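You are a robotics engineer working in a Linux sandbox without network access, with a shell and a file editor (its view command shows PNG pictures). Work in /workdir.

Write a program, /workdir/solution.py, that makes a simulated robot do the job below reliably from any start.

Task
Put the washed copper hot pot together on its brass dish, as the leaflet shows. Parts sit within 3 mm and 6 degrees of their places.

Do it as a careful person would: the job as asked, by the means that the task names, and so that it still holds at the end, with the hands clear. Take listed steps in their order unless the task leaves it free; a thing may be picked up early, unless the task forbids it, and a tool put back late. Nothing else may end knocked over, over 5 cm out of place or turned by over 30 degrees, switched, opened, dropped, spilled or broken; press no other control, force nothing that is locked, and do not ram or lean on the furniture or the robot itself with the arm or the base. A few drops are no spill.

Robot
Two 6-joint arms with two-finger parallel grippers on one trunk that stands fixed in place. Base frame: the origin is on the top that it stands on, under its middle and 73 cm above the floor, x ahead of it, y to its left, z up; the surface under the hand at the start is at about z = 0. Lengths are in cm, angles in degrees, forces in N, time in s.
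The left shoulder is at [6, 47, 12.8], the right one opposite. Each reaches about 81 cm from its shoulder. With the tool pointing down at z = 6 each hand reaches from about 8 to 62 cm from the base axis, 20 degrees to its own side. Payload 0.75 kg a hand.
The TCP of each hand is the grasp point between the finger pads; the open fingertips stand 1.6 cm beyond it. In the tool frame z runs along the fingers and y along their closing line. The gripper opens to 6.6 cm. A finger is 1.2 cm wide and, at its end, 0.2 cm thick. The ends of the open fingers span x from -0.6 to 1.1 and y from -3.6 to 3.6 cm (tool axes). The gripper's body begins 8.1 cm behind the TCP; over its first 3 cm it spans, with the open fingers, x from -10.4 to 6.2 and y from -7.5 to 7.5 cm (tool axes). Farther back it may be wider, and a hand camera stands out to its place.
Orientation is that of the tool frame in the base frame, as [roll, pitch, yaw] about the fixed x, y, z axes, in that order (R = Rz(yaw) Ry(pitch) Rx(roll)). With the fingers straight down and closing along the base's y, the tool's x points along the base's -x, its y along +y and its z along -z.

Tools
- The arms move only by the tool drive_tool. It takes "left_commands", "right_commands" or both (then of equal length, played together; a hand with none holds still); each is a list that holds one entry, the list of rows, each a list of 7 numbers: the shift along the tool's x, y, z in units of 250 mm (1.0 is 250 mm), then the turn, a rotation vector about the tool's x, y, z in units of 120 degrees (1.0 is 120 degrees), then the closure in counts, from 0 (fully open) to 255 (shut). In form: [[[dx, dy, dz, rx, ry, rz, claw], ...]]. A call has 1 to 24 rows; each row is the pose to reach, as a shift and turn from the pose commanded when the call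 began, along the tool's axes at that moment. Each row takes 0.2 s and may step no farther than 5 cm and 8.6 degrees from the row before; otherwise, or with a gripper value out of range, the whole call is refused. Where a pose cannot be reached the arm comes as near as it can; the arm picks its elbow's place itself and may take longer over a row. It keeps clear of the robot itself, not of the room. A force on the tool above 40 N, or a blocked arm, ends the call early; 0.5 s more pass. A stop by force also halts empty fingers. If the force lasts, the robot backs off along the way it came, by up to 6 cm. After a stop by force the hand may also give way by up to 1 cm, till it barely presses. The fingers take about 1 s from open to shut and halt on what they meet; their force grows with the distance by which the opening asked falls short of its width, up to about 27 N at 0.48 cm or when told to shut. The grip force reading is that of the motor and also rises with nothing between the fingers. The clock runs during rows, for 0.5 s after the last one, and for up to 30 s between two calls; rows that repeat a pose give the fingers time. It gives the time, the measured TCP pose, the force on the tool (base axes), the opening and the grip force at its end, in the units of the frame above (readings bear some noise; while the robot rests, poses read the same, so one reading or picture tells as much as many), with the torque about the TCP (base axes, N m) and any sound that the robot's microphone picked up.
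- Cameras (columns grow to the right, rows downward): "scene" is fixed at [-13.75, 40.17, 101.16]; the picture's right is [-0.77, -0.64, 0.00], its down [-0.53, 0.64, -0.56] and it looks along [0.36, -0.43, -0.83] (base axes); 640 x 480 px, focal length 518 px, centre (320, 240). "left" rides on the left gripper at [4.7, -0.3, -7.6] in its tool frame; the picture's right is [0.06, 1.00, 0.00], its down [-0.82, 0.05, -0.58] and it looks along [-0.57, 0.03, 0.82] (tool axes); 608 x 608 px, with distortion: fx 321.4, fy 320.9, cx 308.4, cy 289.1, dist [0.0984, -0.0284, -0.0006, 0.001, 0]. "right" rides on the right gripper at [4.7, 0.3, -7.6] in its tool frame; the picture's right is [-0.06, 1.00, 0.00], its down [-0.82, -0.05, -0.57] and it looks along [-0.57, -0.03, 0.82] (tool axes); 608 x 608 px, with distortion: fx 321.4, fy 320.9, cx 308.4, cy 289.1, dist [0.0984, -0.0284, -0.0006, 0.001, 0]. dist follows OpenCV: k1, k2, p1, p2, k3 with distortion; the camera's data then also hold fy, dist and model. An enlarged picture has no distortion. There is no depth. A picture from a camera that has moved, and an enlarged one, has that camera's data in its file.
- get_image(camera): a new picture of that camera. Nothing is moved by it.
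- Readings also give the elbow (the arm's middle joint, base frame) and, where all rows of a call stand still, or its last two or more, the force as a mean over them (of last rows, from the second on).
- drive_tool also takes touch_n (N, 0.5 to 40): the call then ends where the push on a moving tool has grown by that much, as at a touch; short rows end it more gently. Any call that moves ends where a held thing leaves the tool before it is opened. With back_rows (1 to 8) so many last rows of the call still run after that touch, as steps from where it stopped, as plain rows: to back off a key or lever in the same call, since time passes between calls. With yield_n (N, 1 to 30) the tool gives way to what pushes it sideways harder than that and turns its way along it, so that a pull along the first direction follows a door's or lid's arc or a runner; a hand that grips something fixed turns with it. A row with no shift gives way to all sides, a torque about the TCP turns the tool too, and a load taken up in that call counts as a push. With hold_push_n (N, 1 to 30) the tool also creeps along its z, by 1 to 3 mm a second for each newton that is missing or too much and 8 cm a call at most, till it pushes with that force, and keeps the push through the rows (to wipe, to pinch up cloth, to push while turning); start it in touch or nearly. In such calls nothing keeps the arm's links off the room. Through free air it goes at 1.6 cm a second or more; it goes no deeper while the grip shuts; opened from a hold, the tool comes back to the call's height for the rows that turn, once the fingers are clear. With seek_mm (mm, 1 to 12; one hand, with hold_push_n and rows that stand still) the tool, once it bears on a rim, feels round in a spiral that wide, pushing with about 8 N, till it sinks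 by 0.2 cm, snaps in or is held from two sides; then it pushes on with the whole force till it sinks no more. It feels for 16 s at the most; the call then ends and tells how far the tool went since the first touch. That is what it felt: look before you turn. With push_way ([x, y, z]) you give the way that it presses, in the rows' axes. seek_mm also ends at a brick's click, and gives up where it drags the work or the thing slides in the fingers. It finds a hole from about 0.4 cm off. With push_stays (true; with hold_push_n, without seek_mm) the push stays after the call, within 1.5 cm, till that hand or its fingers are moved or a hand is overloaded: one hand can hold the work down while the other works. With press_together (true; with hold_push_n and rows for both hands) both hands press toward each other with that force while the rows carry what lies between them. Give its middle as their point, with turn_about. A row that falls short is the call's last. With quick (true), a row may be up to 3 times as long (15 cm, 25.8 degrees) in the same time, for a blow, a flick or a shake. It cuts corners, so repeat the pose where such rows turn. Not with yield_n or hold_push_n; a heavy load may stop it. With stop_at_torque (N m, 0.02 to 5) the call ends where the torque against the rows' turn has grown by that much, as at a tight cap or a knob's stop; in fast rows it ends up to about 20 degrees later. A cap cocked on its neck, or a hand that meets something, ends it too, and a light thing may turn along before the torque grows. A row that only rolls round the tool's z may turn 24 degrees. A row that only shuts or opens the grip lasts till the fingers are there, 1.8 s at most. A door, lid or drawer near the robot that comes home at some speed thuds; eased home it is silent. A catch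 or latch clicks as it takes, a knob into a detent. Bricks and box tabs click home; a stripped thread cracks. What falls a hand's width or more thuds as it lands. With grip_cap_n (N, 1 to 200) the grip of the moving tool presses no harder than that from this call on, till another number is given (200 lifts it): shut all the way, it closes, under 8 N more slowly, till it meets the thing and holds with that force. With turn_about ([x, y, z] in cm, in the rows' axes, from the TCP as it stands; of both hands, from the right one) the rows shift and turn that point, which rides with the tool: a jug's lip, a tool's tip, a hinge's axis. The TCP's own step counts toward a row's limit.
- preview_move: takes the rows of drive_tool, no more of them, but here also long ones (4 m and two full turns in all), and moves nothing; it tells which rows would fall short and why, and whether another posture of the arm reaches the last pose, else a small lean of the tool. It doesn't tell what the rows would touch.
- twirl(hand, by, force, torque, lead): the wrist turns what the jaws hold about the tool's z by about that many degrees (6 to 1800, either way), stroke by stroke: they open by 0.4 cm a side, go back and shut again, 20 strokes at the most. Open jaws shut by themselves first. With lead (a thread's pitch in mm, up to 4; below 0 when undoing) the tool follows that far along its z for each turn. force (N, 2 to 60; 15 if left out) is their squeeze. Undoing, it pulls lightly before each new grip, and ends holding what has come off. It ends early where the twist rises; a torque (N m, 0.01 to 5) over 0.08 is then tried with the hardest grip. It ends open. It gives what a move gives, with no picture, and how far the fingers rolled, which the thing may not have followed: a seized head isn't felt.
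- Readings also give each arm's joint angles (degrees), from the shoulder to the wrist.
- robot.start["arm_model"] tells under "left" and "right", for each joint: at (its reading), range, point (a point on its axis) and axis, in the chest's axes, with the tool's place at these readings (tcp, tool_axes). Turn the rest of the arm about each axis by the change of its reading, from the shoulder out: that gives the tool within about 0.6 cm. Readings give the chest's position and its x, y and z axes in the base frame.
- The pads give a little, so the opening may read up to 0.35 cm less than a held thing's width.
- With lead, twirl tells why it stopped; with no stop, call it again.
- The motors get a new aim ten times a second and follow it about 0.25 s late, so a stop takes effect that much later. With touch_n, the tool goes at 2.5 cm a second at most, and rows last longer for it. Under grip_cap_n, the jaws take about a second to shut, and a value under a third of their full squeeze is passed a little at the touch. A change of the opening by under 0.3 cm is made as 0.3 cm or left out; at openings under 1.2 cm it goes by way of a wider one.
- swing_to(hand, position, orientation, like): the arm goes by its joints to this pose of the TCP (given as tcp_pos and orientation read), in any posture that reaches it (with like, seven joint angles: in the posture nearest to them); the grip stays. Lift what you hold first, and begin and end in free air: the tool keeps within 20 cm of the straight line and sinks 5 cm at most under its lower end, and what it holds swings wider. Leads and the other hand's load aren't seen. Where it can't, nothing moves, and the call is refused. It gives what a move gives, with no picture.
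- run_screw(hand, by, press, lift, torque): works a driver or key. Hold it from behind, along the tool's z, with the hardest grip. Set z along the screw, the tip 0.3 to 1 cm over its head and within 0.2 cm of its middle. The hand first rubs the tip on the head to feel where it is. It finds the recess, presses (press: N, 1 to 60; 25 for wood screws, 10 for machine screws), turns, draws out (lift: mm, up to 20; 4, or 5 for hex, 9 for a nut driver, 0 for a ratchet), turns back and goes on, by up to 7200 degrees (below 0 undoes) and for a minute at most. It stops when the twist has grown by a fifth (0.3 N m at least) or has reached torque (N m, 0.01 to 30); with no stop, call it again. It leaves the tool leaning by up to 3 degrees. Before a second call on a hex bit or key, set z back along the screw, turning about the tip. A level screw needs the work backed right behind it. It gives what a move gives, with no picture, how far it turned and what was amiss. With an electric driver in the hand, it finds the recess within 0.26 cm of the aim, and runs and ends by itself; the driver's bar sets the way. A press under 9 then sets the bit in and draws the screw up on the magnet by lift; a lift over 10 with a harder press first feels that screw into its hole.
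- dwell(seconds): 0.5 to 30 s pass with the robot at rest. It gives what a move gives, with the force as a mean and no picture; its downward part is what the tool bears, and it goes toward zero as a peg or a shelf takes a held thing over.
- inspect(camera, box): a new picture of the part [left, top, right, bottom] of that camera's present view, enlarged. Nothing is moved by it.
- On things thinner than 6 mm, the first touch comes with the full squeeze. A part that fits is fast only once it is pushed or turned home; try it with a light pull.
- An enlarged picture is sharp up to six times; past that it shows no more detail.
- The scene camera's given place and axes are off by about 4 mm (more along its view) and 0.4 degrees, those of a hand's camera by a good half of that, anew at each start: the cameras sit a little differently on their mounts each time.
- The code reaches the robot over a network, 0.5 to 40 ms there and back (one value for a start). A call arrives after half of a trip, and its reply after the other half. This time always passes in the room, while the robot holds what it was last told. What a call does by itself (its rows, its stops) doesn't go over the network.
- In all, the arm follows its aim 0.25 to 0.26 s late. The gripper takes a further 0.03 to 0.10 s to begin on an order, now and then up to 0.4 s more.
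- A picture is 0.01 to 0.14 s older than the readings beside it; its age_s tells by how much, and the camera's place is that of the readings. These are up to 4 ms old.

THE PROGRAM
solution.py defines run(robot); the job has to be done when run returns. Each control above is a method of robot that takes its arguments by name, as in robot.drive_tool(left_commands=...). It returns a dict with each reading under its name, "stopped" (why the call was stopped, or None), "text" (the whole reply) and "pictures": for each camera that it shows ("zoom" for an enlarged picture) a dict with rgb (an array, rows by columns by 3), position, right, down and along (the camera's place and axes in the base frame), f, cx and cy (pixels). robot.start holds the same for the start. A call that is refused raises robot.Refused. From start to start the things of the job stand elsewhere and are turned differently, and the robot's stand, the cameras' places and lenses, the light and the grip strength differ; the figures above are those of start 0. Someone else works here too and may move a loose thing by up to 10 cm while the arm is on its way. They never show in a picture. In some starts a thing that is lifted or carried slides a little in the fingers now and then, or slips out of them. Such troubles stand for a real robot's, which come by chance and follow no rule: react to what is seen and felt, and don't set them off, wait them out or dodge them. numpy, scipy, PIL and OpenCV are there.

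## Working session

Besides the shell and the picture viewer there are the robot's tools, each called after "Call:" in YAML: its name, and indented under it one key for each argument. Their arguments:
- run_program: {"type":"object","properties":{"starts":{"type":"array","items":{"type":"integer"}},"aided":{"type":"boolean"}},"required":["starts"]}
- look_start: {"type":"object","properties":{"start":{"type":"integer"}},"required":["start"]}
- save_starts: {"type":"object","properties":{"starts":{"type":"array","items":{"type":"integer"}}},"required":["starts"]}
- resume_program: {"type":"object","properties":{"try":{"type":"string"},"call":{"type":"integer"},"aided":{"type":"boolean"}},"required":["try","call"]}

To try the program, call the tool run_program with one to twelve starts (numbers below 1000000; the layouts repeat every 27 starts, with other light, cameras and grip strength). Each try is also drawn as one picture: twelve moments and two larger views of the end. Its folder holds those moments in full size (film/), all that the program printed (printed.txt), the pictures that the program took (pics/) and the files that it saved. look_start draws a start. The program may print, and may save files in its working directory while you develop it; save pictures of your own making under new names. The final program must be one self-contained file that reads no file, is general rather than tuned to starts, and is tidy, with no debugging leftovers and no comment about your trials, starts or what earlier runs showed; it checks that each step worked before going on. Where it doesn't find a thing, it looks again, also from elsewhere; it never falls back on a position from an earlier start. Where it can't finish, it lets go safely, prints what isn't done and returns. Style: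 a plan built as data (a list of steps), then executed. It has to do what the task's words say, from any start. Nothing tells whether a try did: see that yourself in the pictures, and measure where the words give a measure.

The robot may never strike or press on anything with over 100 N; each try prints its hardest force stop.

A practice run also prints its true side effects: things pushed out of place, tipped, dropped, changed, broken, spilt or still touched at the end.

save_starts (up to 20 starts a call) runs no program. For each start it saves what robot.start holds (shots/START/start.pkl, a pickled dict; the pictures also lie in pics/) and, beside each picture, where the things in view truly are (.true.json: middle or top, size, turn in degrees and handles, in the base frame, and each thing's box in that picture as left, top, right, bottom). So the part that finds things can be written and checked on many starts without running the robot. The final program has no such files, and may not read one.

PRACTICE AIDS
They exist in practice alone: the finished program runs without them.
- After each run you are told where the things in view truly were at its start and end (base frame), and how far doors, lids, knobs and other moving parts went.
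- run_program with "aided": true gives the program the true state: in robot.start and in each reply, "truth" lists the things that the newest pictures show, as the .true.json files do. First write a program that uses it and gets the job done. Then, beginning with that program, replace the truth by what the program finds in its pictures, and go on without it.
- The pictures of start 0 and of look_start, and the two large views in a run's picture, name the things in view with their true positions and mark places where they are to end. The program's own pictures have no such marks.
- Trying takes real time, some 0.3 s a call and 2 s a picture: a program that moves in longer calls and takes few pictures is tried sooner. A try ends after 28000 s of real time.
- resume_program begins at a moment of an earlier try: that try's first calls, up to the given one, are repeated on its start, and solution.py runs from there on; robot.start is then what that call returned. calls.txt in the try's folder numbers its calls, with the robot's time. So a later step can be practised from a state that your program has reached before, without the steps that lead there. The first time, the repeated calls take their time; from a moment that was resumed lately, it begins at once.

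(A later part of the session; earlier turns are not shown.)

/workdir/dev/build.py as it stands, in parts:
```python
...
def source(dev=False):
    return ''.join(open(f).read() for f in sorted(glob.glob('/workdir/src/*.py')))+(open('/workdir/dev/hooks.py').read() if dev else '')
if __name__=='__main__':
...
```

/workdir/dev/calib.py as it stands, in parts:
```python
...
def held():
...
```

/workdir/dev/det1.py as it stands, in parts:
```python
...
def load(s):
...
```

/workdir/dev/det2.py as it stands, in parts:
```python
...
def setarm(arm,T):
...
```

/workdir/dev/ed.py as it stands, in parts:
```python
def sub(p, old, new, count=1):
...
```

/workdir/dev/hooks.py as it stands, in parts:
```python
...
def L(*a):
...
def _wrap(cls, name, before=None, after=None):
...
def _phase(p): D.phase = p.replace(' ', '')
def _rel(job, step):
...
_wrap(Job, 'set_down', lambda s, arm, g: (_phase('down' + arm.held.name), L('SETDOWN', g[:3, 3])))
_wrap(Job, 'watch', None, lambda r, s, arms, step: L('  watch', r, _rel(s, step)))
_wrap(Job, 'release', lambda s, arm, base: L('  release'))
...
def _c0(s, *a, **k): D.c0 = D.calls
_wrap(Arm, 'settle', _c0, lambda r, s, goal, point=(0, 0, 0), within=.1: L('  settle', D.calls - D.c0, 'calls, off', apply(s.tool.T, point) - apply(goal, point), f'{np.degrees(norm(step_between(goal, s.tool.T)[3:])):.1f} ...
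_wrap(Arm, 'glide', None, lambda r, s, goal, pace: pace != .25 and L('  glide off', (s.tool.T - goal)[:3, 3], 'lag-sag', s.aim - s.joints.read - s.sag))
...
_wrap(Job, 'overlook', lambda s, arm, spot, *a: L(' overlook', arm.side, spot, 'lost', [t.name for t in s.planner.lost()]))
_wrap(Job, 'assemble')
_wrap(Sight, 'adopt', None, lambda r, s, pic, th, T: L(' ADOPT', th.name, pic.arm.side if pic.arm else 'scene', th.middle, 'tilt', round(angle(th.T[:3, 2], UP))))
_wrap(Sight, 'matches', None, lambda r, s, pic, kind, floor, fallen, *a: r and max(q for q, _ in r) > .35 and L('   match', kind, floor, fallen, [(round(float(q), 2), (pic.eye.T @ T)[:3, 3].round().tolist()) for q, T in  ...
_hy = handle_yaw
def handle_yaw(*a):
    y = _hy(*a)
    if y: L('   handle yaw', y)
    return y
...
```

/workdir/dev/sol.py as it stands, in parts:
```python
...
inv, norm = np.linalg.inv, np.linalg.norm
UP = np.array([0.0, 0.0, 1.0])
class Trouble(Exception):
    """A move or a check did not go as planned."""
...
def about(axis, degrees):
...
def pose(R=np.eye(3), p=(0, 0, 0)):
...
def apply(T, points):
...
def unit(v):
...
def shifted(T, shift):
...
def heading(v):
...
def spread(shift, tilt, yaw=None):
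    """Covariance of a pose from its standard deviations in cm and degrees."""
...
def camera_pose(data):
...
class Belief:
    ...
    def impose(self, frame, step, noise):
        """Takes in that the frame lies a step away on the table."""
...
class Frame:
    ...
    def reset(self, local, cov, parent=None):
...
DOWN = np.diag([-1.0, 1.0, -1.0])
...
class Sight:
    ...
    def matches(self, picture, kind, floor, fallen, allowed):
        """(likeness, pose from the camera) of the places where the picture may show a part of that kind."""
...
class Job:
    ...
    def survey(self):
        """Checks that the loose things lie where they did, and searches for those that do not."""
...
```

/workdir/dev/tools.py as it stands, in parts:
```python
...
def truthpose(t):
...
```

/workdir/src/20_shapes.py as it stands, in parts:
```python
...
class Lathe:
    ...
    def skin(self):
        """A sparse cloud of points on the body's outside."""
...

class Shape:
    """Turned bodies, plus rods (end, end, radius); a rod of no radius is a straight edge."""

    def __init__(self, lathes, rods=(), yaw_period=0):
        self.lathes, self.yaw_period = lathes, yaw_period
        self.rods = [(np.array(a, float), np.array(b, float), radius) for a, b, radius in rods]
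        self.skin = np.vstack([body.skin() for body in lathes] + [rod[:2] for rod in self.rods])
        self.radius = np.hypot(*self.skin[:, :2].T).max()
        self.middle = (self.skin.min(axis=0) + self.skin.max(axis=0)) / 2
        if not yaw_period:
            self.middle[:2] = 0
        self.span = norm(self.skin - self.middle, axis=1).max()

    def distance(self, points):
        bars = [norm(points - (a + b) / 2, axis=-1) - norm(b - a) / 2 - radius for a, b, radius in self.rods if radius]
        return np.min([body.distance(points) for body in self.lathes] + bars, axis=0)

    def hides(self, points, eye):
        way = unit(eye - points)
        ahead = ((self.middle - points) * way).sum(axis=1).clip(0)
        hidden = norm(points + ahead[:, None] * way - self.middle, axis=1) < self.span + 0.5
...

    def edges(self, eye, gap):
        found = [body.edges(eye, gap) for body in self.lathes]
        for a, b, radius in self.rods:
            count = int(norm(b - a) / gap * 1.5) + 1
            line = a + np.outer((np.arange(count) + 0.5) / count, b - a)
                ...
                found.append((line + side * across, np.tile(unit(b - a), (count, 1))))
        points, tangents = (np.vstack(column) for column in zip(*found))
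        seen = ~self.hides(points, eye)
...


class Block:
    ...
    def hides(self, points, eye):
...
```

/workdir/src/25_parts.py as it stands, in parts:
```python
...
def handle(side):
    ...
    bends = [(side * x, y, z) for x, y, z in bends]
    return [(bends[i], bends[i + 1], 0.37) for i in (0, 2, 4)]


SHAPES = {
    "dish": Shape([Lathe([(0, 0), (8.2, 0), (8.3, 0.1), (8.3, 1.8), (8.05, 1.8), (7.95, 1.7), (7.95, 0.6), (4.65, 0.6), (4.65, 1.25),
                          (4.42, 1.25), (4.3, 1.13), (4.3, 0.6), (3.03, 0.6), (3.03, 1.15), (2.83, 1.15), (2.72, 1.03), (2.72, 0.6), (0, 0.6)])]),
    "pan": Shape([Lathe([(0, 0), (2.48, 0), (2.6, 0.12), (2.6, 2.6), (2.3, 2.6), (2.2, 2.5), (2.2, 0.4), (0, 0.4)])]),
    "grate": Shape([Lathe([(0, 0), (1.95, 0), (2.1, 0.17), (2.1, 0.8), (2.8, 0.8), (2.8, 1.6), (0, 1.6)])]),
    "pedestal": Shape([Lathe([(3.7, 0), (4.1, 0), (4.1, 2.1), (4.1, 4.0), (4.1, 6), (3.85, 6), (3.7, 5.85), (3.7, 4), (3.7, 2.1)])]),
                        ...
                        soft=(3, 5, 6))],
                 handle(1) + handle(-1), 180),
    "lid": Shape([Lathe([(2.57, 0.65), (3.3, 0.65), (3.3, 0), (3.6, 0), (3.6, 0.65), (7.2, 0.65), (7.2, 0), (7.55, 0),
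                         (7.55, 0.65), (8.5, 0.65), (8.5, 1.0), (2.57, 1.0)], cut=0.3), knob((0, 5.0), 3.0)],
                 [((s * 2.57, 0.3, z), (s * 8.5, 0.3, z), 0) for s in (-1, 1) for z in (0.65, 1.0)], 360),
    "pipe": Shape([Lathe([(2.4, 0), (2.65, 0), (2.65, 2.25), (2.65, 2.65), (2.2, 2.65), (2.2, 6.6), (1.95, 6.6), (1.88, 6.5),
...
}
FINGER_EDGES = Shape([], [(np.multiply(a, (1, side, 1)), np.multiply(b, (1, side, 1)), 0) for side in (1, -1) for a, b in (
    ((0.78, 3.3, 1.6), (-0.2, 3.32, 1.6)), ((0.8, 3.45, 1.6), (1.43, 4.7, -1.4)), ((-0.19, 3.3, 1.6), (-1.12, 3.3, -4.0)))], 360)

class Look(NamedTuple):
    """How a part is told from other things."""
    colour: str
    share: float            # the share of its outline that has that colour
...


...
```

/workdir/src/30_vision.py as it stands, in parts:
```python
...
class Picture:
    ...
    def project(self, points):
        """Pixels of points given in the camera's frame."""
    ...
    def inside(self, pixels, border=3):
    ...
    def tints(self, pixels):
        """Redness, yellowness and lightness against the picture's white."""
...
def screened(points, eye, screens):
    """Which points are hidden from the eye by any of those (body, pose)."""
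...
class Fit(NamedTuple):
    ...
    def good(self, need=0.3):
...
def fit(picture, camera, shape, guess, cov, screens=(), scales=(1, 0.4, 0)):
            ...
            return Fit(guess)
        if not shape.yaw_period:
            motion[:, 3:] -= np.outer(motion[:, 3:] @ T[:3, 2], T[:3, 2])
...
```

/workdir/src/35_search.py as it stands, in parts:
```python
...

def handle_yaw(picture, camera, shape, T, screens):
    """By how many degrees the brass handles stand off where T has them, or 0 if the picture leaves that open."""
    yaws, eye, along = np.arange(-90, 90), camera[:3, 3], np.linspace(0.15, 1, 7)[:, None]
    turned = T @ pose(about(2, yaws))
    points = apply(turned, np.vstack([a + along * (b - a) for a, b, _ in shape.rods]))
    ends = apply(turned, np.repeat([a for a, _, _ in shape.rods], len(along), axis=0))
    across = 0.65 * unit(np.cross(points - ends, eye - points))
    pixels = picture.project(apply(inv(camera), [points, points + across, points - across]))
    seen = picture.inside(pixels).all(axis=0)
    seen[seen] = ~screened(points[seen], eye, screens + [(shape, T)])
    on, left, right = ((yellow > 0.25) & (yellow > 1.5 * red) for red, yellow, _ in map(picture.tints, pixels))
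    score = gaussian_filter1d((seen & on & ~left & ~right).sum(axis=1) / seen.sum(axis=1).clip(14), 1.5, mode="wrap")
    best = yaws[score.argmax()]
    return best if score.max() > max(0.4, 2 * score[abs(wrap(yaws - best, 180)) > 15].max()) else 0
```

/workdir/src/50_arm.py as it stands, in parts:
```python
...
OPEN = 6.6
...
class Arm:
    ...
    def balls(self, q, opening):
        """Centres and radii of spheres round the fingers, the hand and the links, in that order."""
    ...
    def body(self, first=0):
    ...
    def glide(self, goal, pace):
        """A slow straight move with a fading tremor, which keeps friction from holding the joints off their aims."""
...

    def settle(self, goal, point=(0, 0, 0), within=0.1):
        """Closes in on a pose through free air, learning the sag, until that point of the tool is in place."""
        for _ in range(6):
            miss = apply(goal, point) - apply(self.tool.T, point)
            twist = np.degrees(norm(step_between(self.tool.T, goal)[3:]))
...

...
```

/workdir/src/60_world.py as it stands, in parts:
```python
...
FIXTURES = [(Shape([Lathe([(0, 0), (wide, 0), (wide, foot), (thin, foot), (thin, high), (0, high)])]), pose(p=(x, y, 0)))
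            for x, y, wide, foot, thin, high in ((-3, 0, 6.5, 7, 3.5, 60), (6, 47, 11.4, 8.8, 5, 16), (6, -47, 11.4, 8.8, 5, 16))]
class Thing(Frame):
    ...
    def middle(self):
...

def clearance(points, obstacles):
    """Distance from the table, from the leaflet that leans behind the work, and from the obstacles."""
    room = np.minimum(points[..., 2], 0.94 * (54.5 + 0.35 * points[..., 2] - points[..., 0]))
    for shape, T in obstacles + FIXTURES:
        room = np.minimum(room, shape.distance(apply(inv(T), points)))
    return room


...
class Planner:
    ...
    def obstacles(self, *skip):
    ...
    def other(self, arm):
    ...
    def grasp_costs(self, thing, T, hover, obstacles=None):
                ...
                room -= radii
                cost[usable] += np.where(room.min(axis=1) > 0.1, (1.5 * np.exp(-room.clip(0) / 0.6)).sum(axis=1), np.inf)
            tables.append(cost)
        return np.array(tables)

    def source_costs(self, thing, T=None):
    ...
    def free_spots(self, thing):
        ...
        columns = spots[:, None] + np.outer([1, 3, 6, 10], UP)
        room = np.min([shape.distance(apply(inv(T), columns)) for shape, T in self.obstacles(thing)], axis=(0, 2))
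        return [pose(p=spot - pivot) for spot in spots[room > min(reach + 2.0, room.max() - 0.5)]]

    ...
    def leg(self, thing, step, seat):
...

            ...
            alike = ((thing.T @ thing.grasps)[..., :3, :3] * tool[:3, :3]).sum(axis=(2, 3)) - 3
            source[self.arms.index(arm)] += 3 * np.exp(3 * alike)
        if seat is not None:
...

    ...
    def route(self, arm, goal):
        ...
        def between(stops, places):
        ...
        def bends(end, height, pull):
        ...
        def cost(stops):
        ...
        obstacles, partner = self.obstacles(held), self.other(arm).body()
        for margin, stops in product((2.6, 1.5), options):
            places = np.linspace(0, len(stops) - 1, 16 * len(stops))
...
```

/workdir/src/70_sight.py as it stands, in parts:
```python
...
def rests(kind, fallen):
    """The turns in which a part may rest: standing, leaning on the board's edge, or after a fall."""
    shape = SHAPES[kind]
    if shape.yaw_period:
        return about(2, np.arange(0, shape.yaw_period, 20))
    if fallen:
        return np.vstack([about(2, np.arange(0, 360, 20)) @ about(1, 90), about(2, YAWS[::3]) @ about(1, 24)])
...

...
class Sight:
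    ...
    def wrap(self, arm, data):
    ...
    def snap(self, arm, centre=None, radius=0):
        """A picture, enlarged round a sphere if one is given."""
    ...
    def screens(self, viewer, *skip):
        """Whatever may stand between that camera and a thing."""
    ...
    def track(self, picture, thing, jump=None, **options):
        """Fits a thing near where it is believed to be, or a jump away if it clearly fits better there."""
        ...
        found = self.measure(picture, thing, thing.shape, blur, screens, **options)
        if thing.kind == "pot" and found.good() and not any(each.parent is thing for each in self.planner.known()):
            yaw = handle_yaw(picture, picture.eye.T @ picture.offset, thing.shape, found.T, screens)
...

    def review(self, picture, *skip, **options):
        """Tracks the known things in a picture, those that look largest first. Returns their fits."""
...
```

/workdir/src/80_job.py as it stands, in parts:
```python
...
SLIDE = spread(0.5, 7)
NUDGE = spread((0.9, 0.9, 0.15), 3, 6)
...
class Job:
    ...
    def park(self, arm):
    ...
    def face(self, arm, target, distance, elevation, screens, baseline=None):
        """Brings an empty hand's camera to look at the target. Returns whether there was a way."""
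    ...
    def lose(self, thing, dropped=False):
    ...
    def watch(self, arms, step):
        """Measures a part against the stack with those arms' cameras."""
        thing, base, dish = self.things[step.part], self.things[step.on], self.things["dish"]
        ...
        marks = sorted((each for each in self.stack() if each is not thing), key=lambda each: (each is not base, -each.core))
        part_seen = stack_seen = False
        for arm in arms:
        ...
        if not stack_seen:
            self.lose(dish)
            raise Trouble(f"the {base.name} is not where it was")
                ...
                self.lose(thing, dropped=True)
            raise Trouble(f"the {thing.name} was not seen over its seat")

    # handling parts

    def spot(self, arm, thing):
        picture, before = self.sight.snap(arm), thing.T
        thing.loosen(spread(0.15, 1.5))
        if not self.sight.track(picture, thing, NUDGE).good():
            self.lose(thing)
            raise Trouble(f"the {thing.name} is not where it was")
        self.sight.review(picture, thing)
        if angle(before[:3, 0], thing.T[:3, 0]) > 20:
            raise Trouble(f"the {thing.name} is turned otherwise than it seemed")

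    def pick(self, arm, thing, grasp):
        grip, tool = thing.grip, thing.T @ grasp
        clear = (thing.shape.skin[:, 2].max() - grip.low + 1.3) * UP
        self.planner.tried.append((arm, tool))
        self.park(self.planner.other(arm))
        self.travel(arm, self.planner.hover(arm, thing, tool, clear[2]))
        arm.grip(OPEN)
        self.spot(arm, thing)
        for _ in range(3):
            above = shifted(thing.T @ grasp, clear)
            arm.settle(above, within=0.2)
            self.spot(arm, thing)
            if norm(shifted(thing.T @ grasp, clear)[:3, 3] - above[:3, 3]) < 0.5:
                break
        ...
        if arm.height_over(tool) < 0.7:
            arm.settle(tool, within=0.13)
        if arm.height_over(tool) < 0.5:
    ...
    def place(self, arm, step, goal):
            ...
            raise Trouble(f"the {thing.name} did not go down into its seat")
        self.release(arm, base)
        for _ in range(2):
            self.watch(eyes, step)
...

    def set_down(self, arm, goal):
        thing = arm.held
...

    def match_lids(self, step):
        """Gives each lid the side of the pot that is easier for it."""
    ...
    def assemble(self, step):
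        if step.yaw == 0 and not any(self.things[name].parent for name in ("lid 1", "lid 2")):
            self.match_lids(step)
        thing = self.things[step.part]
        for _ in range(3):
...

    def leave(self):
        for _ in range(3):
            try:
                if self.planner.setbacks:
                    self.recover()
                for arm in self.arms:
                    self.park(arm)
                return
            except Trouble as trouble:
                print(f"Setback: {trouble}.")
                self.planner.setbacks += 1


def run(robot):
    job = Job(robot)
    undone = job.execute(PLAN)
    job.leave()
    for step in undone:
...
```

```bash
cd /workdir; cp -r src /tmp/src_023; cat > /tmp/e1.py <<'E'
import sys; sys.path.insert(0,'/workdir/dev')
from ed import *
S='src/20_shapes.py'
between(S,'class Shape:','    def hides(self, points, eye):\n        way = unit(eye - points)\n        ahead = ((self.middle','''class Shape:
    """Turned bodies, with straight edges and round bars, each given by its two ends."""
    BAR = 0.37

    def __init__(self, lathes, lines=(), bars=()):
        self.lathes = lathes
        self.lines, self.bars = (np.reshape(ends, (-1, 2, 3)) for ends in (lines, bars))
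        self.round = not len(lines)
        self.skin = np.vstack([body.skin() for body in lathes] + [*self.lines, *self.bars])
        self.radius = np.hypot(*self.skin[:, :2].T).max()
        self.middle = (self.skin.min(axis=0) + self.skin.max(axis=0)) / 2
        if self.round:
            self.middle[:2] = 0
        self.span = norm(self.skin - self.middle, axis=1).max()

    def distance(self, points):
        bars = [norm(points - (a + b) / 2, axis=-1) - norm(b - a) / 2 - self.BAR for a, b in self.bars]
        return np.min([body.distance(points) for body in self.lathes] + bars, axis=0)

''')
between(S,'        for a, b, radius in self.rods:\n            count','        points, tangents = (np.vstack(column)','''        for a, b in self.lines:
            count = int(norm(b - a) / gap * 1.5) + 1
            found.append((a + np.outer((np.arange(count) + 0.5) / count, b - a), np.tile(unit(b - a), (count, 1))))
''')
P='src/25_parts.py'
sub(P,'return [(bends[i], bends[i + 1], 0.37) for i in (0, 2, 4)]','return [bends[i:i + 2] for i in (0, 2, 4)]')
sub(P,'handle(1) + handle(-1), 180)','bars=handle(1) + handle(-1))')
sub(P,'[((s * 2.57, 0.3, z), (s * 8.5, 0.3, z), 0) for s in (-1, 1) for z in (0.65, 1.0)], 360)','lines=[((s * 2.57, 0.3, z), (s * 8.5, 0.3, z)) for s in (-1, 1) for z in (0.65, 1.0)])')
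between(P,'FINGER_EDGES','\n\nclass Look','''FINGER_EDGES = Shape([], [np.multiply(ends, (1, side, 1)) for side in (1, -1) for ends in (
    ((0.78, 3.3, 1.6), (-0.2, 3.32, 1.6)), ((0.8, 3.45, 1.6), (1.43, 4.7, -1.4)), ((-0.19, 3.3, 1.6), (-1.12, 3.3, -4.0)))])
''')
sub('src/30_vision.py','if not shape.yaw_period:','if shape.round:')
between('src/35_search.py','def handle_yaw',None,'''def handle_yaw(picture, camera, shape, T, screens):
    """By how many degrees the brass handles stand off where T has them, or None if the picture leaves that open."""
    yaws, eye, along = np.arange(-90, 90), camera[:3, 3], np.linspace(0.15, 1, 7)[:, None]
    turned = T @ pose(about(2, yaws))
    points = apply(turned, np.vstack([a + along * (b - a) for a, b in shape.bars]))
    ends = apply(turned, np.repeat(shape.bars[:, 0], len(along), axis=0))
    across = 0.65 * unit(np.cross(points - ends, eye - points))
    pixels = picture.project(apply(inv(camera), [points, points + across, points - across]))
    seen = picture.inside(pixels).all(axis=0)
    seen[seen] = ~screened(points[seen], eye, screens + [(shape, T)])
    red, yellow, _ = np.array([picture.tints(each) for each in pixels]).swapaxes(0, 1)
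    brass = yellow - 1.5 * red
    ridge = ((brass[0] - brass[1:].max(axis=0)) / 0.25).clip(0, 1) * (yellow[0] > np.maximum(0.15, 1.4 * red[0]))
    score = gaussian_filter1d((seen * (ridge - 0.2)).sum(axis=1), 1.5, mode="wrap")
    best = yaws[score.argmax()]
    return best if score.max() > 8 + score[abs(wrap(yaws - best, 180)) > 15].max(initial=0) else None
''')
G='src/70_sight.py'
sub(G,'''    shape = SHAPES[kind]
    if shape.yaw_period:
        return about(2, np.arange(0, shape.yaw_period, 20))
''','''    if not SHAPES[kind].round:
        return about(2, np.arange(0, 360, 20))
''')
between(G,'''        if thing.kind == "pot" and found.good()''','    def review','''        if thing.kind == "pot" and found.good() and not thing.parent:
            self.gauge(picture, thing, found, least=5)
        return found

    def gauge(self, picture, pot, found, least):
        """Turns the pot as its handles show, if they are off by at least so much. Returns whether they were seen."""
        yaw = handle_yaw(picture, picture.eye.T @ picture.offset, pot.shape, found.T, self.screens(picture.arm, pot))
        if yaw is not None and abs(yaw) >= least:
            pot.local = pot.local @ pose(about(2, heading((inv(pot.T) @ found.T)[:3, 0]) + yaw))
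            self.belief.impose(pot, np.zeros(6), spread(100, 1000, 0.7))
        return yaw is not None

''')
A='src/50_arm.py'
sub(A,'def settle(self, goal, point=(0, 0, 0), within=0.1):','def settle(self, goal, point=(0, 0, 0), within=0.1, tries=6):')
sub(A,'        for _ in range(6):\n            miss','        for _ in range(tries):\n            miss')
W='src/60_world.py'
sub(W,'''def clearance(points, obstacles):
    """Distance from the table, from the leaflet that leans behind the work, and from the obstacles."""
    room = np.minimum(points[..., 2], 0.94 * (54.5 + 0.35 * points[..., 2] - points[..., 0]))
    for shape, T in obstacles + FIXTURES:
        room = np.minimum(room, shape.distance(apply(inv(T), points)))
    return room
''','''def distance_from(obstacles, points):
    return np.min([shape.distance(apply(inv(T), points)) for shape, T in obstacles], axis=0)


def clearance(points, obstacles):
    """Distance from the table, from the leaflet that leans behind the work, from the robot and from the obstacles."""
    leaflet = 0.94 * (54.5 + 0.35 * points[..., 2] - points[..., 0])
    return np.min([points[..., 2], leaflet, distance_from(obstacles + FIXTURES, points)], axis=0)
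''')
sub(W,'''room = np.min([shape.distance(apply(inv(T), columns)) for shape, T in self.obstacles(thing)], axis=(0, 2))''','''room = distance_from(self.obstacles(thing), columns).min(axis=1)''')
sub(W,'''                cost[usable] += np.where(room.min(axis=1) > 0.1, (1.5 * np.exp(-room.clip(0) / 0.6)).sum(axis=1), np.inf)
''','''                cost[usable] += np.where(room.min(axis=1) > 0.1, (1.5 * np.exp(-room.clip(0) / 0.6)).sum(axis=1), np.inf)
                own = distance_from(FIXTURES, arm.balls(q[usable], OPEN)[0]) - radii
                cost[usable] += 8 * (1.3 - own.min(axis=1)).clip(0)
''')
sub(W,'+= 3 * np.exp(3 * alike)','+= 5 * np.exp(3 * alike)')
sub(W,'product((2.6, 1.5), options)','product((2.6, 1.5, 0.7), options)')
J='src/80_job.py'
sub(J,'arm.settle(tool, within=0.13)','arm.settle(tool, within=0.13, tries=2)')
between(J,'''        part_seen = stack_seen = False''','''            self.lose(dish)''','''        fits, part_seen = {each: [] for each in marks}, False
        for arm in arms:
            picture = self.sight.snap(arm, centre, radius)
            for each in marks:
                fits[each].append(self.sight.track(picture, each))
            part_seen |= self.sight.track(picture, thing, None if part_seen else SLIDE).good()
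        if not any(found.good() for own in fits.values() for found in own):
''')
sub(J,'"""Measures a part against the stack with those arms\' cameras."""','"""Measures a part against the stack with those arms\' cameras. Returns the stack\'s parts that should show and do not."""')
sub(J,'''            raise Trouble(f"the {thing.name} was not seen over its seat")
''','''            raise Trouble(f"the {thing.name} was not seen over its seat")
        return [each for each, own in fits.items()
                if any(found.share > 0.45 for found in own) and not any(found.good(0.2) for found in own)]

    def strike_off(self, gone):
        """Takes parts that have left their seats off the list of those done."""
        for step in list(self.built):
            thing = self.things[step.part]
            if thing in gone and not any(other.on == step.part for other in self.built):
                print(f"Setback: the {thing.name} has left its seat.")
                self.built.remove(step)
                self.lose(thing, dropped=True)

    def gauge_pot(self):
        """Finds from above how the seated pot is turned, since the lids meet along its handles."""
        pot = self.things["pot"]
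        lidded = any(thing.parent is pot for thing in self.things.values())
        arms = sorted(self.arms, key=lambda arm: norm(arm.shoulder[:3, 3] - pot.middle))
        for elevation, arm in product((60, 80, 45), arms):
            self.park(self.planner.other(arm))
            if self.face(arm, pot.middle, 32, elevation, [], pot.T[:3, 0]):
                picture = self.sight.snap(arm, pot.middle, pot.shape.span + 2)
                found = self.sight.track(picture, pot, NUDGE)
                if found.good() and self.sight.gauge(picture, pot, found, least=5 * lidded) or lidded:
                    return
        raise Trouble("the pot's handles were not seen")
''')
between(J,'''        self.release(arm, base)
        for _ in range(2):''','''    def set_down''','''        self.centre(arm, step, eyes, shifted(tool(0, 0), -0.1 * UP))
        self.release(arm, base)
        for _ in range(2):
            gone = self.watch(eyes, step)
            if self.sits(step):
                local = pose(about(2, heading(thing.local[:3, 0])), (*thing.local[:2, 3], step.rise))
                thing.reset(local, spread((0.04, 0.04, 0.04), 0.25, 0.5), base)
                self.built.append(step)
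                return self.strike_off(gone)
        raise Trouble(f"the {thing.name} does not sit right")

    def centre(self, arm, step, eyes, tool):
        """Eases a part that is down in its seat toward the dish's axis, so that the seats' play does not add up."""
        for _ in range(2):
            seat, axis, at = (T[:3, 3] * [1, 1, 0] for T in (self.seat(step), self.things["dish"].T, arm.held.T))
            miss = seat + unit(axis - seat) * min(norm(axis - seat), 0.12) - at
            if norm(miss) < 0.12:
                return
            tool = shifted(tool, 0.8 * miss)
            arm.glide(tool, 0.06)
            self.watch(eyes, step)

''')
sub(J,'''    def match_lids(self, step):''','''    def let_go(self, arm):
        """Lowers what is held onto whatever lies beneath it."""
        drops = np.outer(np.arange(0, 40, 0.2), UP)
        skins = apply(arm.held.T, arm.held.shape.skin) - drops[:, None]
        touching = clearance(skins, self.planner.obstacles(arm.held)).min(axis=1) < 0.3
        try:
            arm.glide(shifted(arm.tool.T, -drops[touching.argmax()]), 0.1)
        finally:
            self.release(arm, None)

    def match_lids(self, step):''')
sub(J,'''        if step.yaw == 0 and not any(self.things[name].parent for name in ("lid 1", "lid 2")):
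            self.match_lids(step)
''','''        if step.yaw is not None:
            self.gauge_pot()
            if not any(self.things[name].parent for name in ("lid 1", "lid 2")):
                self.match_lids(step)
''')
between(J,'    def leave(self):','\n\ndef run','''    def leave(self):
        """Frees the hands and takes them away from the work."""
        for attempt in range(6):
            try:
                for arm in self.arms:
                    if arm.held and attempt > 2:
                        self.let_go(arm)
                if self.planner.setbacks:
                    self.recover()
                for arm in self.arms:
                    self.park(arm)
                return
            except Trouble as trouble:
                print(f"Setback: {trouble}.")
                self.planner.setbacks += 1
        print("Not done: the hands are not back at rest.")
''')
H='dev/hooks.py'
sub(H,"    if y: L('   handle yaw', y)","    L('   handle yaw', y)")
sub(H,"L('  watch', r, _rel(s, step))","L('  watch None', _rel(s, step), [t.name for t in r])")
sub(H,"lambda r, s, goal, point=(0, 0, 0), within=.1:","lambda r, s, goal, point=(0, 0, 0), within=.1, tries=0:")
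sub(H,"_wrap(Job, 'assemble')","_wrap(Job, 'assemble')\n_wrap(Job, 'gauge_pot', lambda s: (_phase('gauge'), L('GAUGE')))\n_wrap(Job, 'centre', lambda s, *a: L('  centre'), lambda r, s, arm, *a: L('  centred', (arm.held.T - s.things['dish'].T)[:2, 3]))")
E
python3 /tmp/e1.py; grep -n "yaw_period\|\.rods" src/*.py; python3 dev/build.py; cat dev/det2.py
```

```text
from det1 import *
import sol
def setarm(arm,T):
    arm.note({arm.side+'_orientation':Rotation.from_matrix(T[:3,:3]).as_euler('xyz',degrees=True),arm.side+'_tcp_pos':T[:3,3],arm.side+'_opening':6.6})
if __name__=='__main__':
  rows=[]
  for s in map(int,sys.argv[1].split(',')):
    rb,out,U=load(s);job=Job(rb);t0=time.time()
    for i,(k,r) in enumerate(out):
        arm={'left':job.arms[0],'right':job.arms[1],'scene':None}[k['camera']];data=list(r['pictures'].values())[0]
        for a in job.arms: setarm(a,camera_pose(data)@inv(a.mount) if a is arm else pose(DOWN,a.shoulder[:3,3]+[21,0,13]))
        pic=job.sight.wrap(arm,data)
        for n,sh in SHAPES.items():
            for q,T in job.sight.matches(pic,n,.6,False,on_table):
                near=[(norm((apply(T,sh.middle)-apply(truthpose(t),SHAPES[key(t['name'])].middle))[:2]),key(t['name'])) for t in U];d,m=min(near)
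                rows.append(dict(s=s,i=i,n=n,q=q,near=m if d<5 else '-',d=d,cam=k['camera'],p=T[:3,3]))
    print(s,f'{time.time()-t0:.0f}s',flush=True)
  pickle.dump(rows,open(f'dev/det_{sys.argv[2]}.pkl','wb'))
```

```bash
cd /workdir; grep -c "gauge_pot\|def centre\|def let_go" src/80_job.py; grep -n "yaw_period\|\.rods" src/*.py; python3 -m py_compile solution.py && echo compiled; sed -n 1,25p dev/det1.py; ls runs | head -12 | tr '\n' ' '
```

```text
4
compiled
from tools import *
class Rb: pass
def load(s):
    st,out=pickle.load(open(glob.glob(f'runs/*_start{s}/survey.pkl')[0],'rb'));tr=list(st['truth'])
    for k,r in out: tr+=r.get('truth',[])
    U=[]
    for t in tr:
        if key(t['name']) in SHAPES and not any(u['name']==t['name'] and norm(np.subtract(u['centre'],t['centre']))<1 for u in U): U.append(t)
    rb=Rb();rb.start=st;return rb,out,U
def rests(n):
    if n=='lid': return about(2,np.arange(0,360,24))
    if n=='pot': return about(2,np.arange(0,180,20))
    if n in('dish','pedestal'): return [np.eye(3)]
    return about(1,np.array([0,-14,-28][:2+(n=='damper')]))
if __name__=='__main__':
  rows=[]
  for s in map(int,sys.argv[1].split(',')):
    rb,out,U=load(s);job=Job(rb);t0=time.time()
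    for k,r in out:
        if 'left_tcp_pos' in r:
            for a in job.arms: a.note(r)
        arm={'left':job.arms[0],'right':job.arms[1],'scene':None}[k['camera']]
        if arm is None:
            for a in job.arms: a.joints.read=a.solve(pose(DOWN,a.shoulder[:3,3]+[21,0,13]));a.joints.correct(0)
        else: a=arm;a.joints.read=a.solve(inv(a.mount).T@np.eye(4)) if 0 else a.joints.read
003_start0 004_start0 005_start0 005_start10 005_start12 005_start2 005_start20 005_start6 006_start0 007_start0 008_start0 009_start0 
```

```bash
cd /workdir; ls runs/*/survey.pkl; cat > dev/det3.py <<'E'
from det2 import *
rows=[]
for f in sorted(glob.glob('runs/*/survey.pkl')):
    s=int(f.split('start')[1].split('/')[0]);rb,out,U=load(s);job=Job(rb)
    for i,(k,r) in enumerate(out):
        arm={'left':job.arms[0],'right':job.arms[1],'scene':None}[k['camera']];data=list(r['pictures'].values())[0]
        for a in job.arms: setarm(a,camera_pose(data)@inv(a.mount) if a is arm else pose(DOWN,a.shoulder[:3,3]+[21,0,13]))
        pic=job.sight.wrap(arm,data);sh=SHAPES['pot']
        for q,V in job.sight.matches(pic,'pot',.6,False,on_table):
            T=pic.eye.T@V
            d,m,t=min(((norm((apply(T,sh.middle)-apply(truthpose(t),SHAPES[key(t['name'])].middle))[:2]),key(t['name']),t) for t in U),key=lambda x:x[0])
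            y=None
            if m=='pot' and d<2.5 and q>.4:
                y=handle_yaw(pic,pic.eye.T@pic.offset,sh,T,job.sight.screens(arm))
                if y is not None: y=round(wrap(heading(T[:3,0])+y-t['yaw'],180),1)
            rows.append((s,i,k['camera'],round(q,2),m,round(d,1),y))
import collections
for s in sorted({r[0] for r in rows}):
    best={}
    for r in rows:
        if r[0]==s and r[4]=='pot' and r[5]<2.5 and r[3]>best.get(r[1],(0,))[0]: best[r[1]]=(float(r[3]),r[2][0],r[6])
    print(s,list(best.values()),'false',sorted([(float(r[3]),r[4],float(r[5])) for r in rows if r[0]==s and not(r[4]=='pot' and r[5]<2.5)])[-2:])
E
export OMP_NUM_THREADS=1; timeout 560 python3 dev/det3.py | sed 's/np.float64//g'
```

```text
runs/013_start100/survey.pkl
runs/013_start101/survey.pkl
runs/013_start102/survey.pkl
runs/013_start103/survey.pkl
runs/013_start104/survey.pkl
runs/013_start105/survey.pkl
runs/013_start106/survey.pkl
runs/013_start107/survey.pkl
runs/013_start108/survey.pkl
runs/013_start109/survey.pkl
runs/013_start110/survey.pkl
runs/013_start111/survey.pkl
100 [(0.59, 's', (-1.0)), (0.59, 's', (-1.0)), (0.17, 'l', None), (0.68, 'r', (-2.0))] false [(0.21, 'pot', 4.6), (0.23, 'pot', 14.9)]
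101 [(0.61, 'r', (2.0))] false [(0.22, 'lid', 3.7), (0.33, 'pot', 7.8)]
102 [(0.62, 's', (1.0)), (0.59, 's', (1.0)), (0.62, 's', None), (0.64, 'r', (-3.1))] false [(0.25, 'pot', 5.7), (0.27, 'pot', 4.7)]
103 [(0.55, 'l', None), (0.78, 'r', None), (0.69, 'r', (3.0))] false [(0.31, 'lid', 9.0), (0.41, 'lid', 4.0)]
104 [(0.51, 's', None), (0.65, 's', (-0.0)), (0.62, 's', (1.0)), (0.53, 'l', (3.0)), (0.71, 'r', (3.0)), (0.55, 'r', (-0.0))] false [(0.22, 'pot', 5.3), (0.23, 'lid', 3.4)]
105 [(0.51, 'l', None), (0.56, 'r', (-0.0))] false [(0.34, 'lid', 9.4), (0.36, 'lid', 9.6)]
106 [(0.64, 's', (2.0)), (0.49, 'l', None), (0.62, 'r', (1.0))] false [(0.55, 'pot', 2.6), (0.63, 'pot', 2.5)]
107 [(0.69, 's', (1.0)), (0.67, 's', (1.0)), (0.64, 's', None), (0.47, 'l', (-0.0)), (0.59, 'r', (0.0))] false [(0.28, 'pot', 6.8), (0.3, 'pot', 7.3)]
108 [(0.5, 's', (0.0)), (0.53, 's', (-0.0)), (0.56, 's', None), (0.53, 'l', None), (0.6, 'r', (5.0))] false [(0.22, 'lid', 1.3), (0.23, 'dish', 5.6)]
109 [(0.7, 's', (-0.0)), (0.68, 's', (0.0)), (0.67, 's', (0.0)), (0.53, 'l', None), (0.65, 'r', (-2.0)), (0.64, 'r', (-2.9))] false [(0.16, 'pot', 5.0), (0.18, 'lid', 13.3)]
110 [(0.6, 's', None), (0.59, 's', None), (0.63, 's', None), (0.46, 'l', None), (0.59, 'r', (0.0))] false [(0.28, 'pedestal', 7.7), (0.28, 'pedestal', 7.7)]
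111 [(0.78, 's', (1.0)), (0.76, 's', (1.0)), (0.67, 's', None), (0.48, 'l', (3.2)), (0.59, 'r', (-3.0))] false [(0.39, 'pot', 3.7), (0.4, 'pot', 5.6)]
```

Call:
run_program:
  starts: [208,214,215,217,218,219,220,221]

```text
start 208: the program ran to its end; ended at 798 s after 401 calls; force stops 0; side effects: none; picture: runs/024_start208/film.png
truly, at the start (base frame, cm): brass dish middle [29.1, 12.4, 1.7], turned 2.0 degrees; ash pan middle [22.8, -4.8, 2.1], turned -99.0 degrees; charcoal grate middle [20.6, -18.7, 1.6], turned -30.0 degrees; copper pedestal middle [47.5, 15.7, 3.8], turned 78.0 degrees; copper pot middle [40.7, -35.3, 5.8], turned -88.0 degrees; half lid middle [46.3, 30.6, 2.3], turned -38.0 degrees; half lid middle [18.3, 33.0, 2.3], turned -24.0 degrees; chimney pipe middle [27.0, -30.0, 4.1], turned -69.0 degrees; damper middle [25.9, -43.4, 2.4], turned 56.0 degrees; white prep board middle [35.5, -1.3, 0.4], turned -90.0 degrees; hot pot leaflet middle [66.9, -2.6, 13.3], turned -89.0 degrees
truly, at the end (base frame, cm): brass dish middle [29.1, 12.4, 1.7], turned 2.0 degrees; ash pan middle [29.1, 12.4, 2.7], turned -85.0 degrees; copper pedestal middle [29.1, 12.3, 4.4], turned 55.0 degrees; copper pot middle [29.1, 12.2, 11.6], turned 24.0 degrees; half lid middle [30.8, 8.2, 13.3], turned -156.0 degrees; half lid middle [27.2, 16.3, 13.3], turned 24.0 degrees; chimney pipe middle [29.0, 12.3, 17.7], turned -137.0 degrees; damper middle [28.9, 12.3, 21.8], turned 13.0 degrees
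The hot pot stands assembled on its dish.
calls 401 pics 152 wall 649 cpu 60 clock 798.4

start 214: the program ran to its end; ended at 734 s after 380 calls; force stops 0; side effects: none; picture: runs/024_start214/film.png
truly, at the start (base frame, cm): brass dish middle [32.1, -12.5, 1.7], turned 176.0 degrees; ash pan middle [17.1, -2.8, 1.9], turned 109.0 degrees; charcoal grate middle [8.3, -11.1, 0.8], turned -20.0 degrees; copper pedestal middle [47.8, 0.3, 3.8], turned -160.0 degrees; copper pot middle [40.6, -40.8, 5.8], turned 71.0 degrees; half lid middle [45.2, 30.5, 2.3], turned 44.0 degrees; half lid middle [19.9, 24.5, 2.3], turned 11.0 degrees; chimney pipe middle [19.0, -56.8, 3.8], turned -93.0 degrees; damper middle [16.4, -32.7, 2.0], turned 47.0 degrees; white prep board middle [35.5, -11.0, 0.4], turned -90.0 degrees; hot pot leaflet middle [65.6, -12.6, 13.3], turned -90.0 degrees
truly, at the end (base frame, cm): brass dish middle [32.1, -12.4, 1.7], turned 176.0 degrees; copper pedestal middle [32.2, -12.4, 4.4], turned 144.0 degrees; copper pot middle [32.1, -12.3, 11.6], turned 112.0 degrees; half lid middle [36.2, -10.5, 13.3], turned -67.0 degrees; half lid middle [28.0, -14.0, 13.3], turned 112.0 degrees; chimney pipe middle [32.1, -12.1, 17.7], turned -2.0 degrees; damper middle [32.1, -12.2, 21.8], turned -97.0 degrees
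The hot pot stands assembled on its dish.
calls 380 pics 142 wall 579 cpu 54 clock 734.4

start 215: the program ran to its end; ended at 705 s after 354 calls; force stops 0; side effects: none; picture: runs/024_start215/film.png
truly, at the start (base frame, cm): brass dish middle [37.7, -9.7, 1.7], turned 56.0 degrees; ash pan middle [8.1, -12.8, 1.3], turned 115.0 degrees; charcoal grate middle [17.1, -10.2, 1.4], turned -54.0 degrees; copper pedestal middle [35.6, 8.3, 3.8], turned -1.0 degrees; copper pot middle [40.0, -36.5, 5.8], turned -90.0 degrees; half lid middle [50.9, 22.4, 2.3], turned -65.0 degrees; half lid middle [27.8, 27.1, 2.3], turned -136.0 degrees; chimney pipe middle [25.5, -37.2, 4.1], turned 5.0 degrees; damper middle [24.4, -27.9, 2.4], turned -134.0 degrees; white prep board middle [35.5, -11.0, 0.4], turned -90.0 degrees; hot pot leaflet middle [66.4, -9.7, 13.3], turned -89.0 degrees
truly, at the end (base frame, cm): brass dish middle [37.7, -9.6, 1.7], turned 56.0 degrees; ash pan middle [37.8, -9.6, 2.7], turned 93.0 degrees; copper pedestal middle [37.8, -9.6, 4.4], turned -71.0 degrees; copper pot middle [37.7, -9.6, 11.6], turned -52.0 degrees; half lid middle [41.2, -7.0, 13.3], turned -52.0 degrees; half lid middle [34.2, -12.4, 13.3], turned 129.0 degrees; chimney pipe middle [37.8, -9.7, 17.7], turned 27.0 degrees; damper middle [37.8, -9.6, 21.8], turned -36.0 degrees; white prep board middle [35.5, -11.0, 0.4], turned -90.0 degrees
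The hot pot stands assembled on its dish.
calls 354 pics 136 wall 572 cpu 59 clock 704.7

start 217: the program ran to its end; ended at 764 s after 388 calls; force stops 0; side effects: none; picture: runs/024_start217/film.png
truly, at the start (base frame, cm): brass dish middle [34.9, -0.7, 1.7], turned -91.0 degrees; ash pan middle [21.3, -2.6, 2.1], turned 113.0 degrees; charcoal grate middle [19.3, -12.0, 1.6], turned -179.0 degrees; copper pedestal middle [49.4, 5.7, 3.8], turned -97.0 degrees; copper pot middle [41.1, -24.3, 5.8], turned 76.0 degrees; half lid middle [45.3, 41.4, 2.3], turned 58.0 degrees; half lid middle [20.8, 38.6, 2.3], turned 101.0 degrees; chimney pipe middle [23.7, -36.1, 4.1], turned 112.0 degrees; damper middle [7.7, -27.4, 1.6], turned 122.0 degrees; white prep board middle [34.9, -0.7, 0.4], turned -91.0 degrees; hot pot leaflet middle [66.0, 0.4, 13.3], turned -92.0 degrees
truly, at the end (base frame, cm): brass dish middle [34.9, -0.6, 1.7], turned -91.0 degrees; copper pot middle [34.9, -0.8, 11.6], turned 104.0 degrees; half lid middle [30.6, -2.0, 13.3], turned 105.0 degrees; half lid middle [39.1, 0.3, 13.3], turned -76.0 degrees; chimney pipe middle [34.9, -0.8, 17.7], turned 35.0 degrees; damper middle [34.9, -0.7, 21.8], turned -15.0 degrees
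truly, parts that move: brown carton back bottom flap turns from 90 (shut) to 0 (open) degrees: 0 at the start, 0 to 0 on the way, 0 at the end; brown carton front bottom flap turns from 90 (shut) to 0 (open) degrees: 0 at the start, 0 to 0 on the way, 0 at the end
The hot pot stands assembled on its dish.
calls 388 pics 147 wall 599 cpu 55 clock 763.7

start 218: the program ran to its end; ended at 965 s after 483 calls; force stops 0; side effects: none; picture: runs/024_start218/film.png
truly, at the start (base frame, cm): brass dish middle [43.8, -1.6, 1.7], turned 78.0 degrees; ash pan middle [18.0, 25.6, 2.1], turned 125.0 degrees; charcoal grate middle [24.8, 2.5, 1.6], turned 138.0 degrees; copper pedestal middle [42.8, 18.7, 3.8], turned -107.0 degrees; copper pot middle [42.0, -30.4, 5.8], turned 77.0 degrees; half lid middle [42.0, 35.2, 2.3], turned 40.0 degrees; half lid middle [27.2, 34.2, 2.3], turned -89.0 degrees; chimney pipe middle [19.2, -9.3, 4.1], turned -24.0 degrees; damper middle [16.8, -19.4, 2.1], turned 133.0 degrees; white prep board middle [35.1, -0.2, 0.4], turned -89.0 degrees; hot pot leaflet middle [66.9, -8.0, 13.3], turned -92.0 degrees
truly, at the end (base frame, cm): brass dish middle [43.8, -1.5, 1.7], turned 78.0 degrees; copper pedestal middle [43.7, -1.5, 4.4], turned -66.0 degrees; copper pot middle [43.7, -1.4, 11.6], turned 130.0 degrees; half lid middle [40.4, -4.3, 13.3], turned 131.0 degrees; half lid middle [47.1, 1.5, 13.3], turned -49.0 degrees; chimney pipe middle [43.7, -1.5, 17.7], turned -119.0 degrees; damper middle [43.6, -1.6, 21.8], turned 12.0 degrees
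Setback: the lid 1 left the fingers.
The hot pot stands assembled on its dish.
calls 483 pics 165 wall 789 cpu 61 clock 965.0

start 219: the program ran to its end; ended at 750 s after 369 calls; force stops 0; side effects: none; picture: runs/024_start219/film.png
truly, at the start (base frame, cm): brass dish middle [30.9, -1.8, 1.7], turned 0.0 degrees; ash pan middle [17.2, 8.5, 1.9], turned 18.0 degrees; charcoal grate middle [16.7, -1.9, 1.3], turned -104.0 degrees; copper pedestal middle [36.7, 17.9, 3.8], turned -57.0 degrees; copper pot middle [40.2, -26.2, 5.8], turned -90.0 degrees; half lid middle [36.6, 42.3, 2.3], turned -87.0 degrees; half lid middle [19.7, 33.3, 2.3], turned -122.0 degrees; chimney pipe middle [16.5, -13.9, 3.8], turned -125.0 degrees; damper middle [26.2, -45.5, 2.4], turned -42.0 degrees; white prep board middle [35.6, -0.7, 0.4], turned -90.0 degrees; hot pot leaflet middle [65.7, -1.2, 13.3], turned -92.0 degrees
truly, at the end (base frame, cm): brass dish middle [30.9, -1.9, 1.7], turned 0.0 degrees; copper pedestal middle [30.9, -2.0, 4.4], turned -59.0 degrees; copper pot middle [30.9, -2.1, 11.6], turned 132.0 degrees; half lid middle [27.6, -5.1, 13.3], turned 133.0 degrees; half lid middle [34.2, 1.0, 13.3], turned -47.0 degrees; chimney pipe middle [30.9, -2.0, 17.7], turned 144.0 degrees; damper middle [30.8, -2.0, 21.8], turned -107.0 degrees
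Setback: the pot is not where it was.
The hot pot stands assembled on its dish.
calls 369 pics 138 wall 587 cpu 54 clock 749.8

start 220: the program ran to its end; ended at 1069 s after 529 calls; force stops 0; side effects: none; picture: runs/024_start220/film.png
truly, at the start (base frame, cm): brass dish middle [34.7, 7.3, 1.7], turned 0.0 degrees; charcoal grate middle [25.0, -12.5, 1.6], turned 134.0 degrees; copper pedestal middle [44.0, 26.7, 3.8], turned 170.0 degrees; copper pot middle [40.7, -24.5, 5.8], turned 99.0 degrees; half lid middle [43.0, 41.9, 2.3], turned 94.0 degrees; half lid middle [28.1, 35.5, 2.3], turned 54.0 degrees; chimney pipe middle [14.9, -12.5, 3.7], turned -68.0 degrees; damper middle [24.5, -32.0, 2.4], turned -142.0 degrees; white prep board middle [35.2, 9.8, 0.4], turned -92.0 degrees; hot pot leaflet middle [67.5, 13.4, 13.3], turned -91.0 degrees
truly, at the end (base frame, cm): brass dish middle [34.8, 7.0, 1.7], turned 0.0 degrees; copper pedestal middle [34.8, 6.9, 4.4], turned 143.0 degrees; copper pot middle [34.7, 6.9, 11.6], turned -161.0 degrees; half lid middle [33.4, 11.0, 13.3], turned 19.0 degrees; half lid middle [36.2, 2.6, 13.3], turned -161.0 degrees; chimney pipe middle [34.7, 6.9, 17.7], turned 34.0 degrees; damper middle [34.8, 7.0, 21.8], turned -17.0 degrees
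Setback: the lid 1 cannot be brought to its seat in this grip.
Setback: the pipe is not where it was.
The hot pot stands assembled on its dish.
calls 529 pics 190 wall 888 cpu 68 clock 1069.0

start 221: the program ran to its end; ended at 773 s after 383 calls; force stops 0; side effects: none; picture: runs/024_start221/film.png
truly, at the start (base frame, cm): brass dish middle [35.5, 9.1, 1.7], turned -118.0 degrees; ash pan middle [11.6, 13.6, 1.3], turned -5.0 degrees; charcoal grate middle [15.0, -29.9, 1.2], turned 85.0 degrees; copper pedestal middle [29.8, 28.7, 3.8], turned 11.0 degrees; copper pot middle [38.9, -16.8, 5.8], turned -90.0 degrees; half lid middle [47.9, 46.9, 2.3], turned 174.0 degrees; half lid middle [23.1, 50.9, 2.3], turned 79.0 degrees; chimney pipe middle [24.5, -29.3, 4.1], turned -179.0 degrees; damper middle [20.2, -13.6, 2.4], turned -92.0 degrees; white prep board middle [34.5, 8.8, 0.4], turned -90.0 degrees; hot pot leaflet middle [65.0, 8.5, 13.3], turned -88.0 degrees
truly, at the end (base frame, cm): brass dish middle [35.5, 9.0, 1.7], turned -118.0 degrees; copper pedestal middle [35.5, 9.0, 4.4], turned 0.0 degrees; copper pot middle [35.4, 9.0, 11.6], turned -144.0 degrees; half lid middle [37.9, 5.3, 13.3], turned -145.0 degrees; half lid middle [32.8, 12.6, 13.3], turned 35.0 degrees; chimney pipe middle [35.4, 9.1, 17.7], turned -69.0 degrees; damper middle [35.4, 9.0, 21.8], turned -71.0 degrees
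The hot pot stands assembled on its dish.
calls 383 pics 138 wall 599 cpu 57 clock 773.0
```

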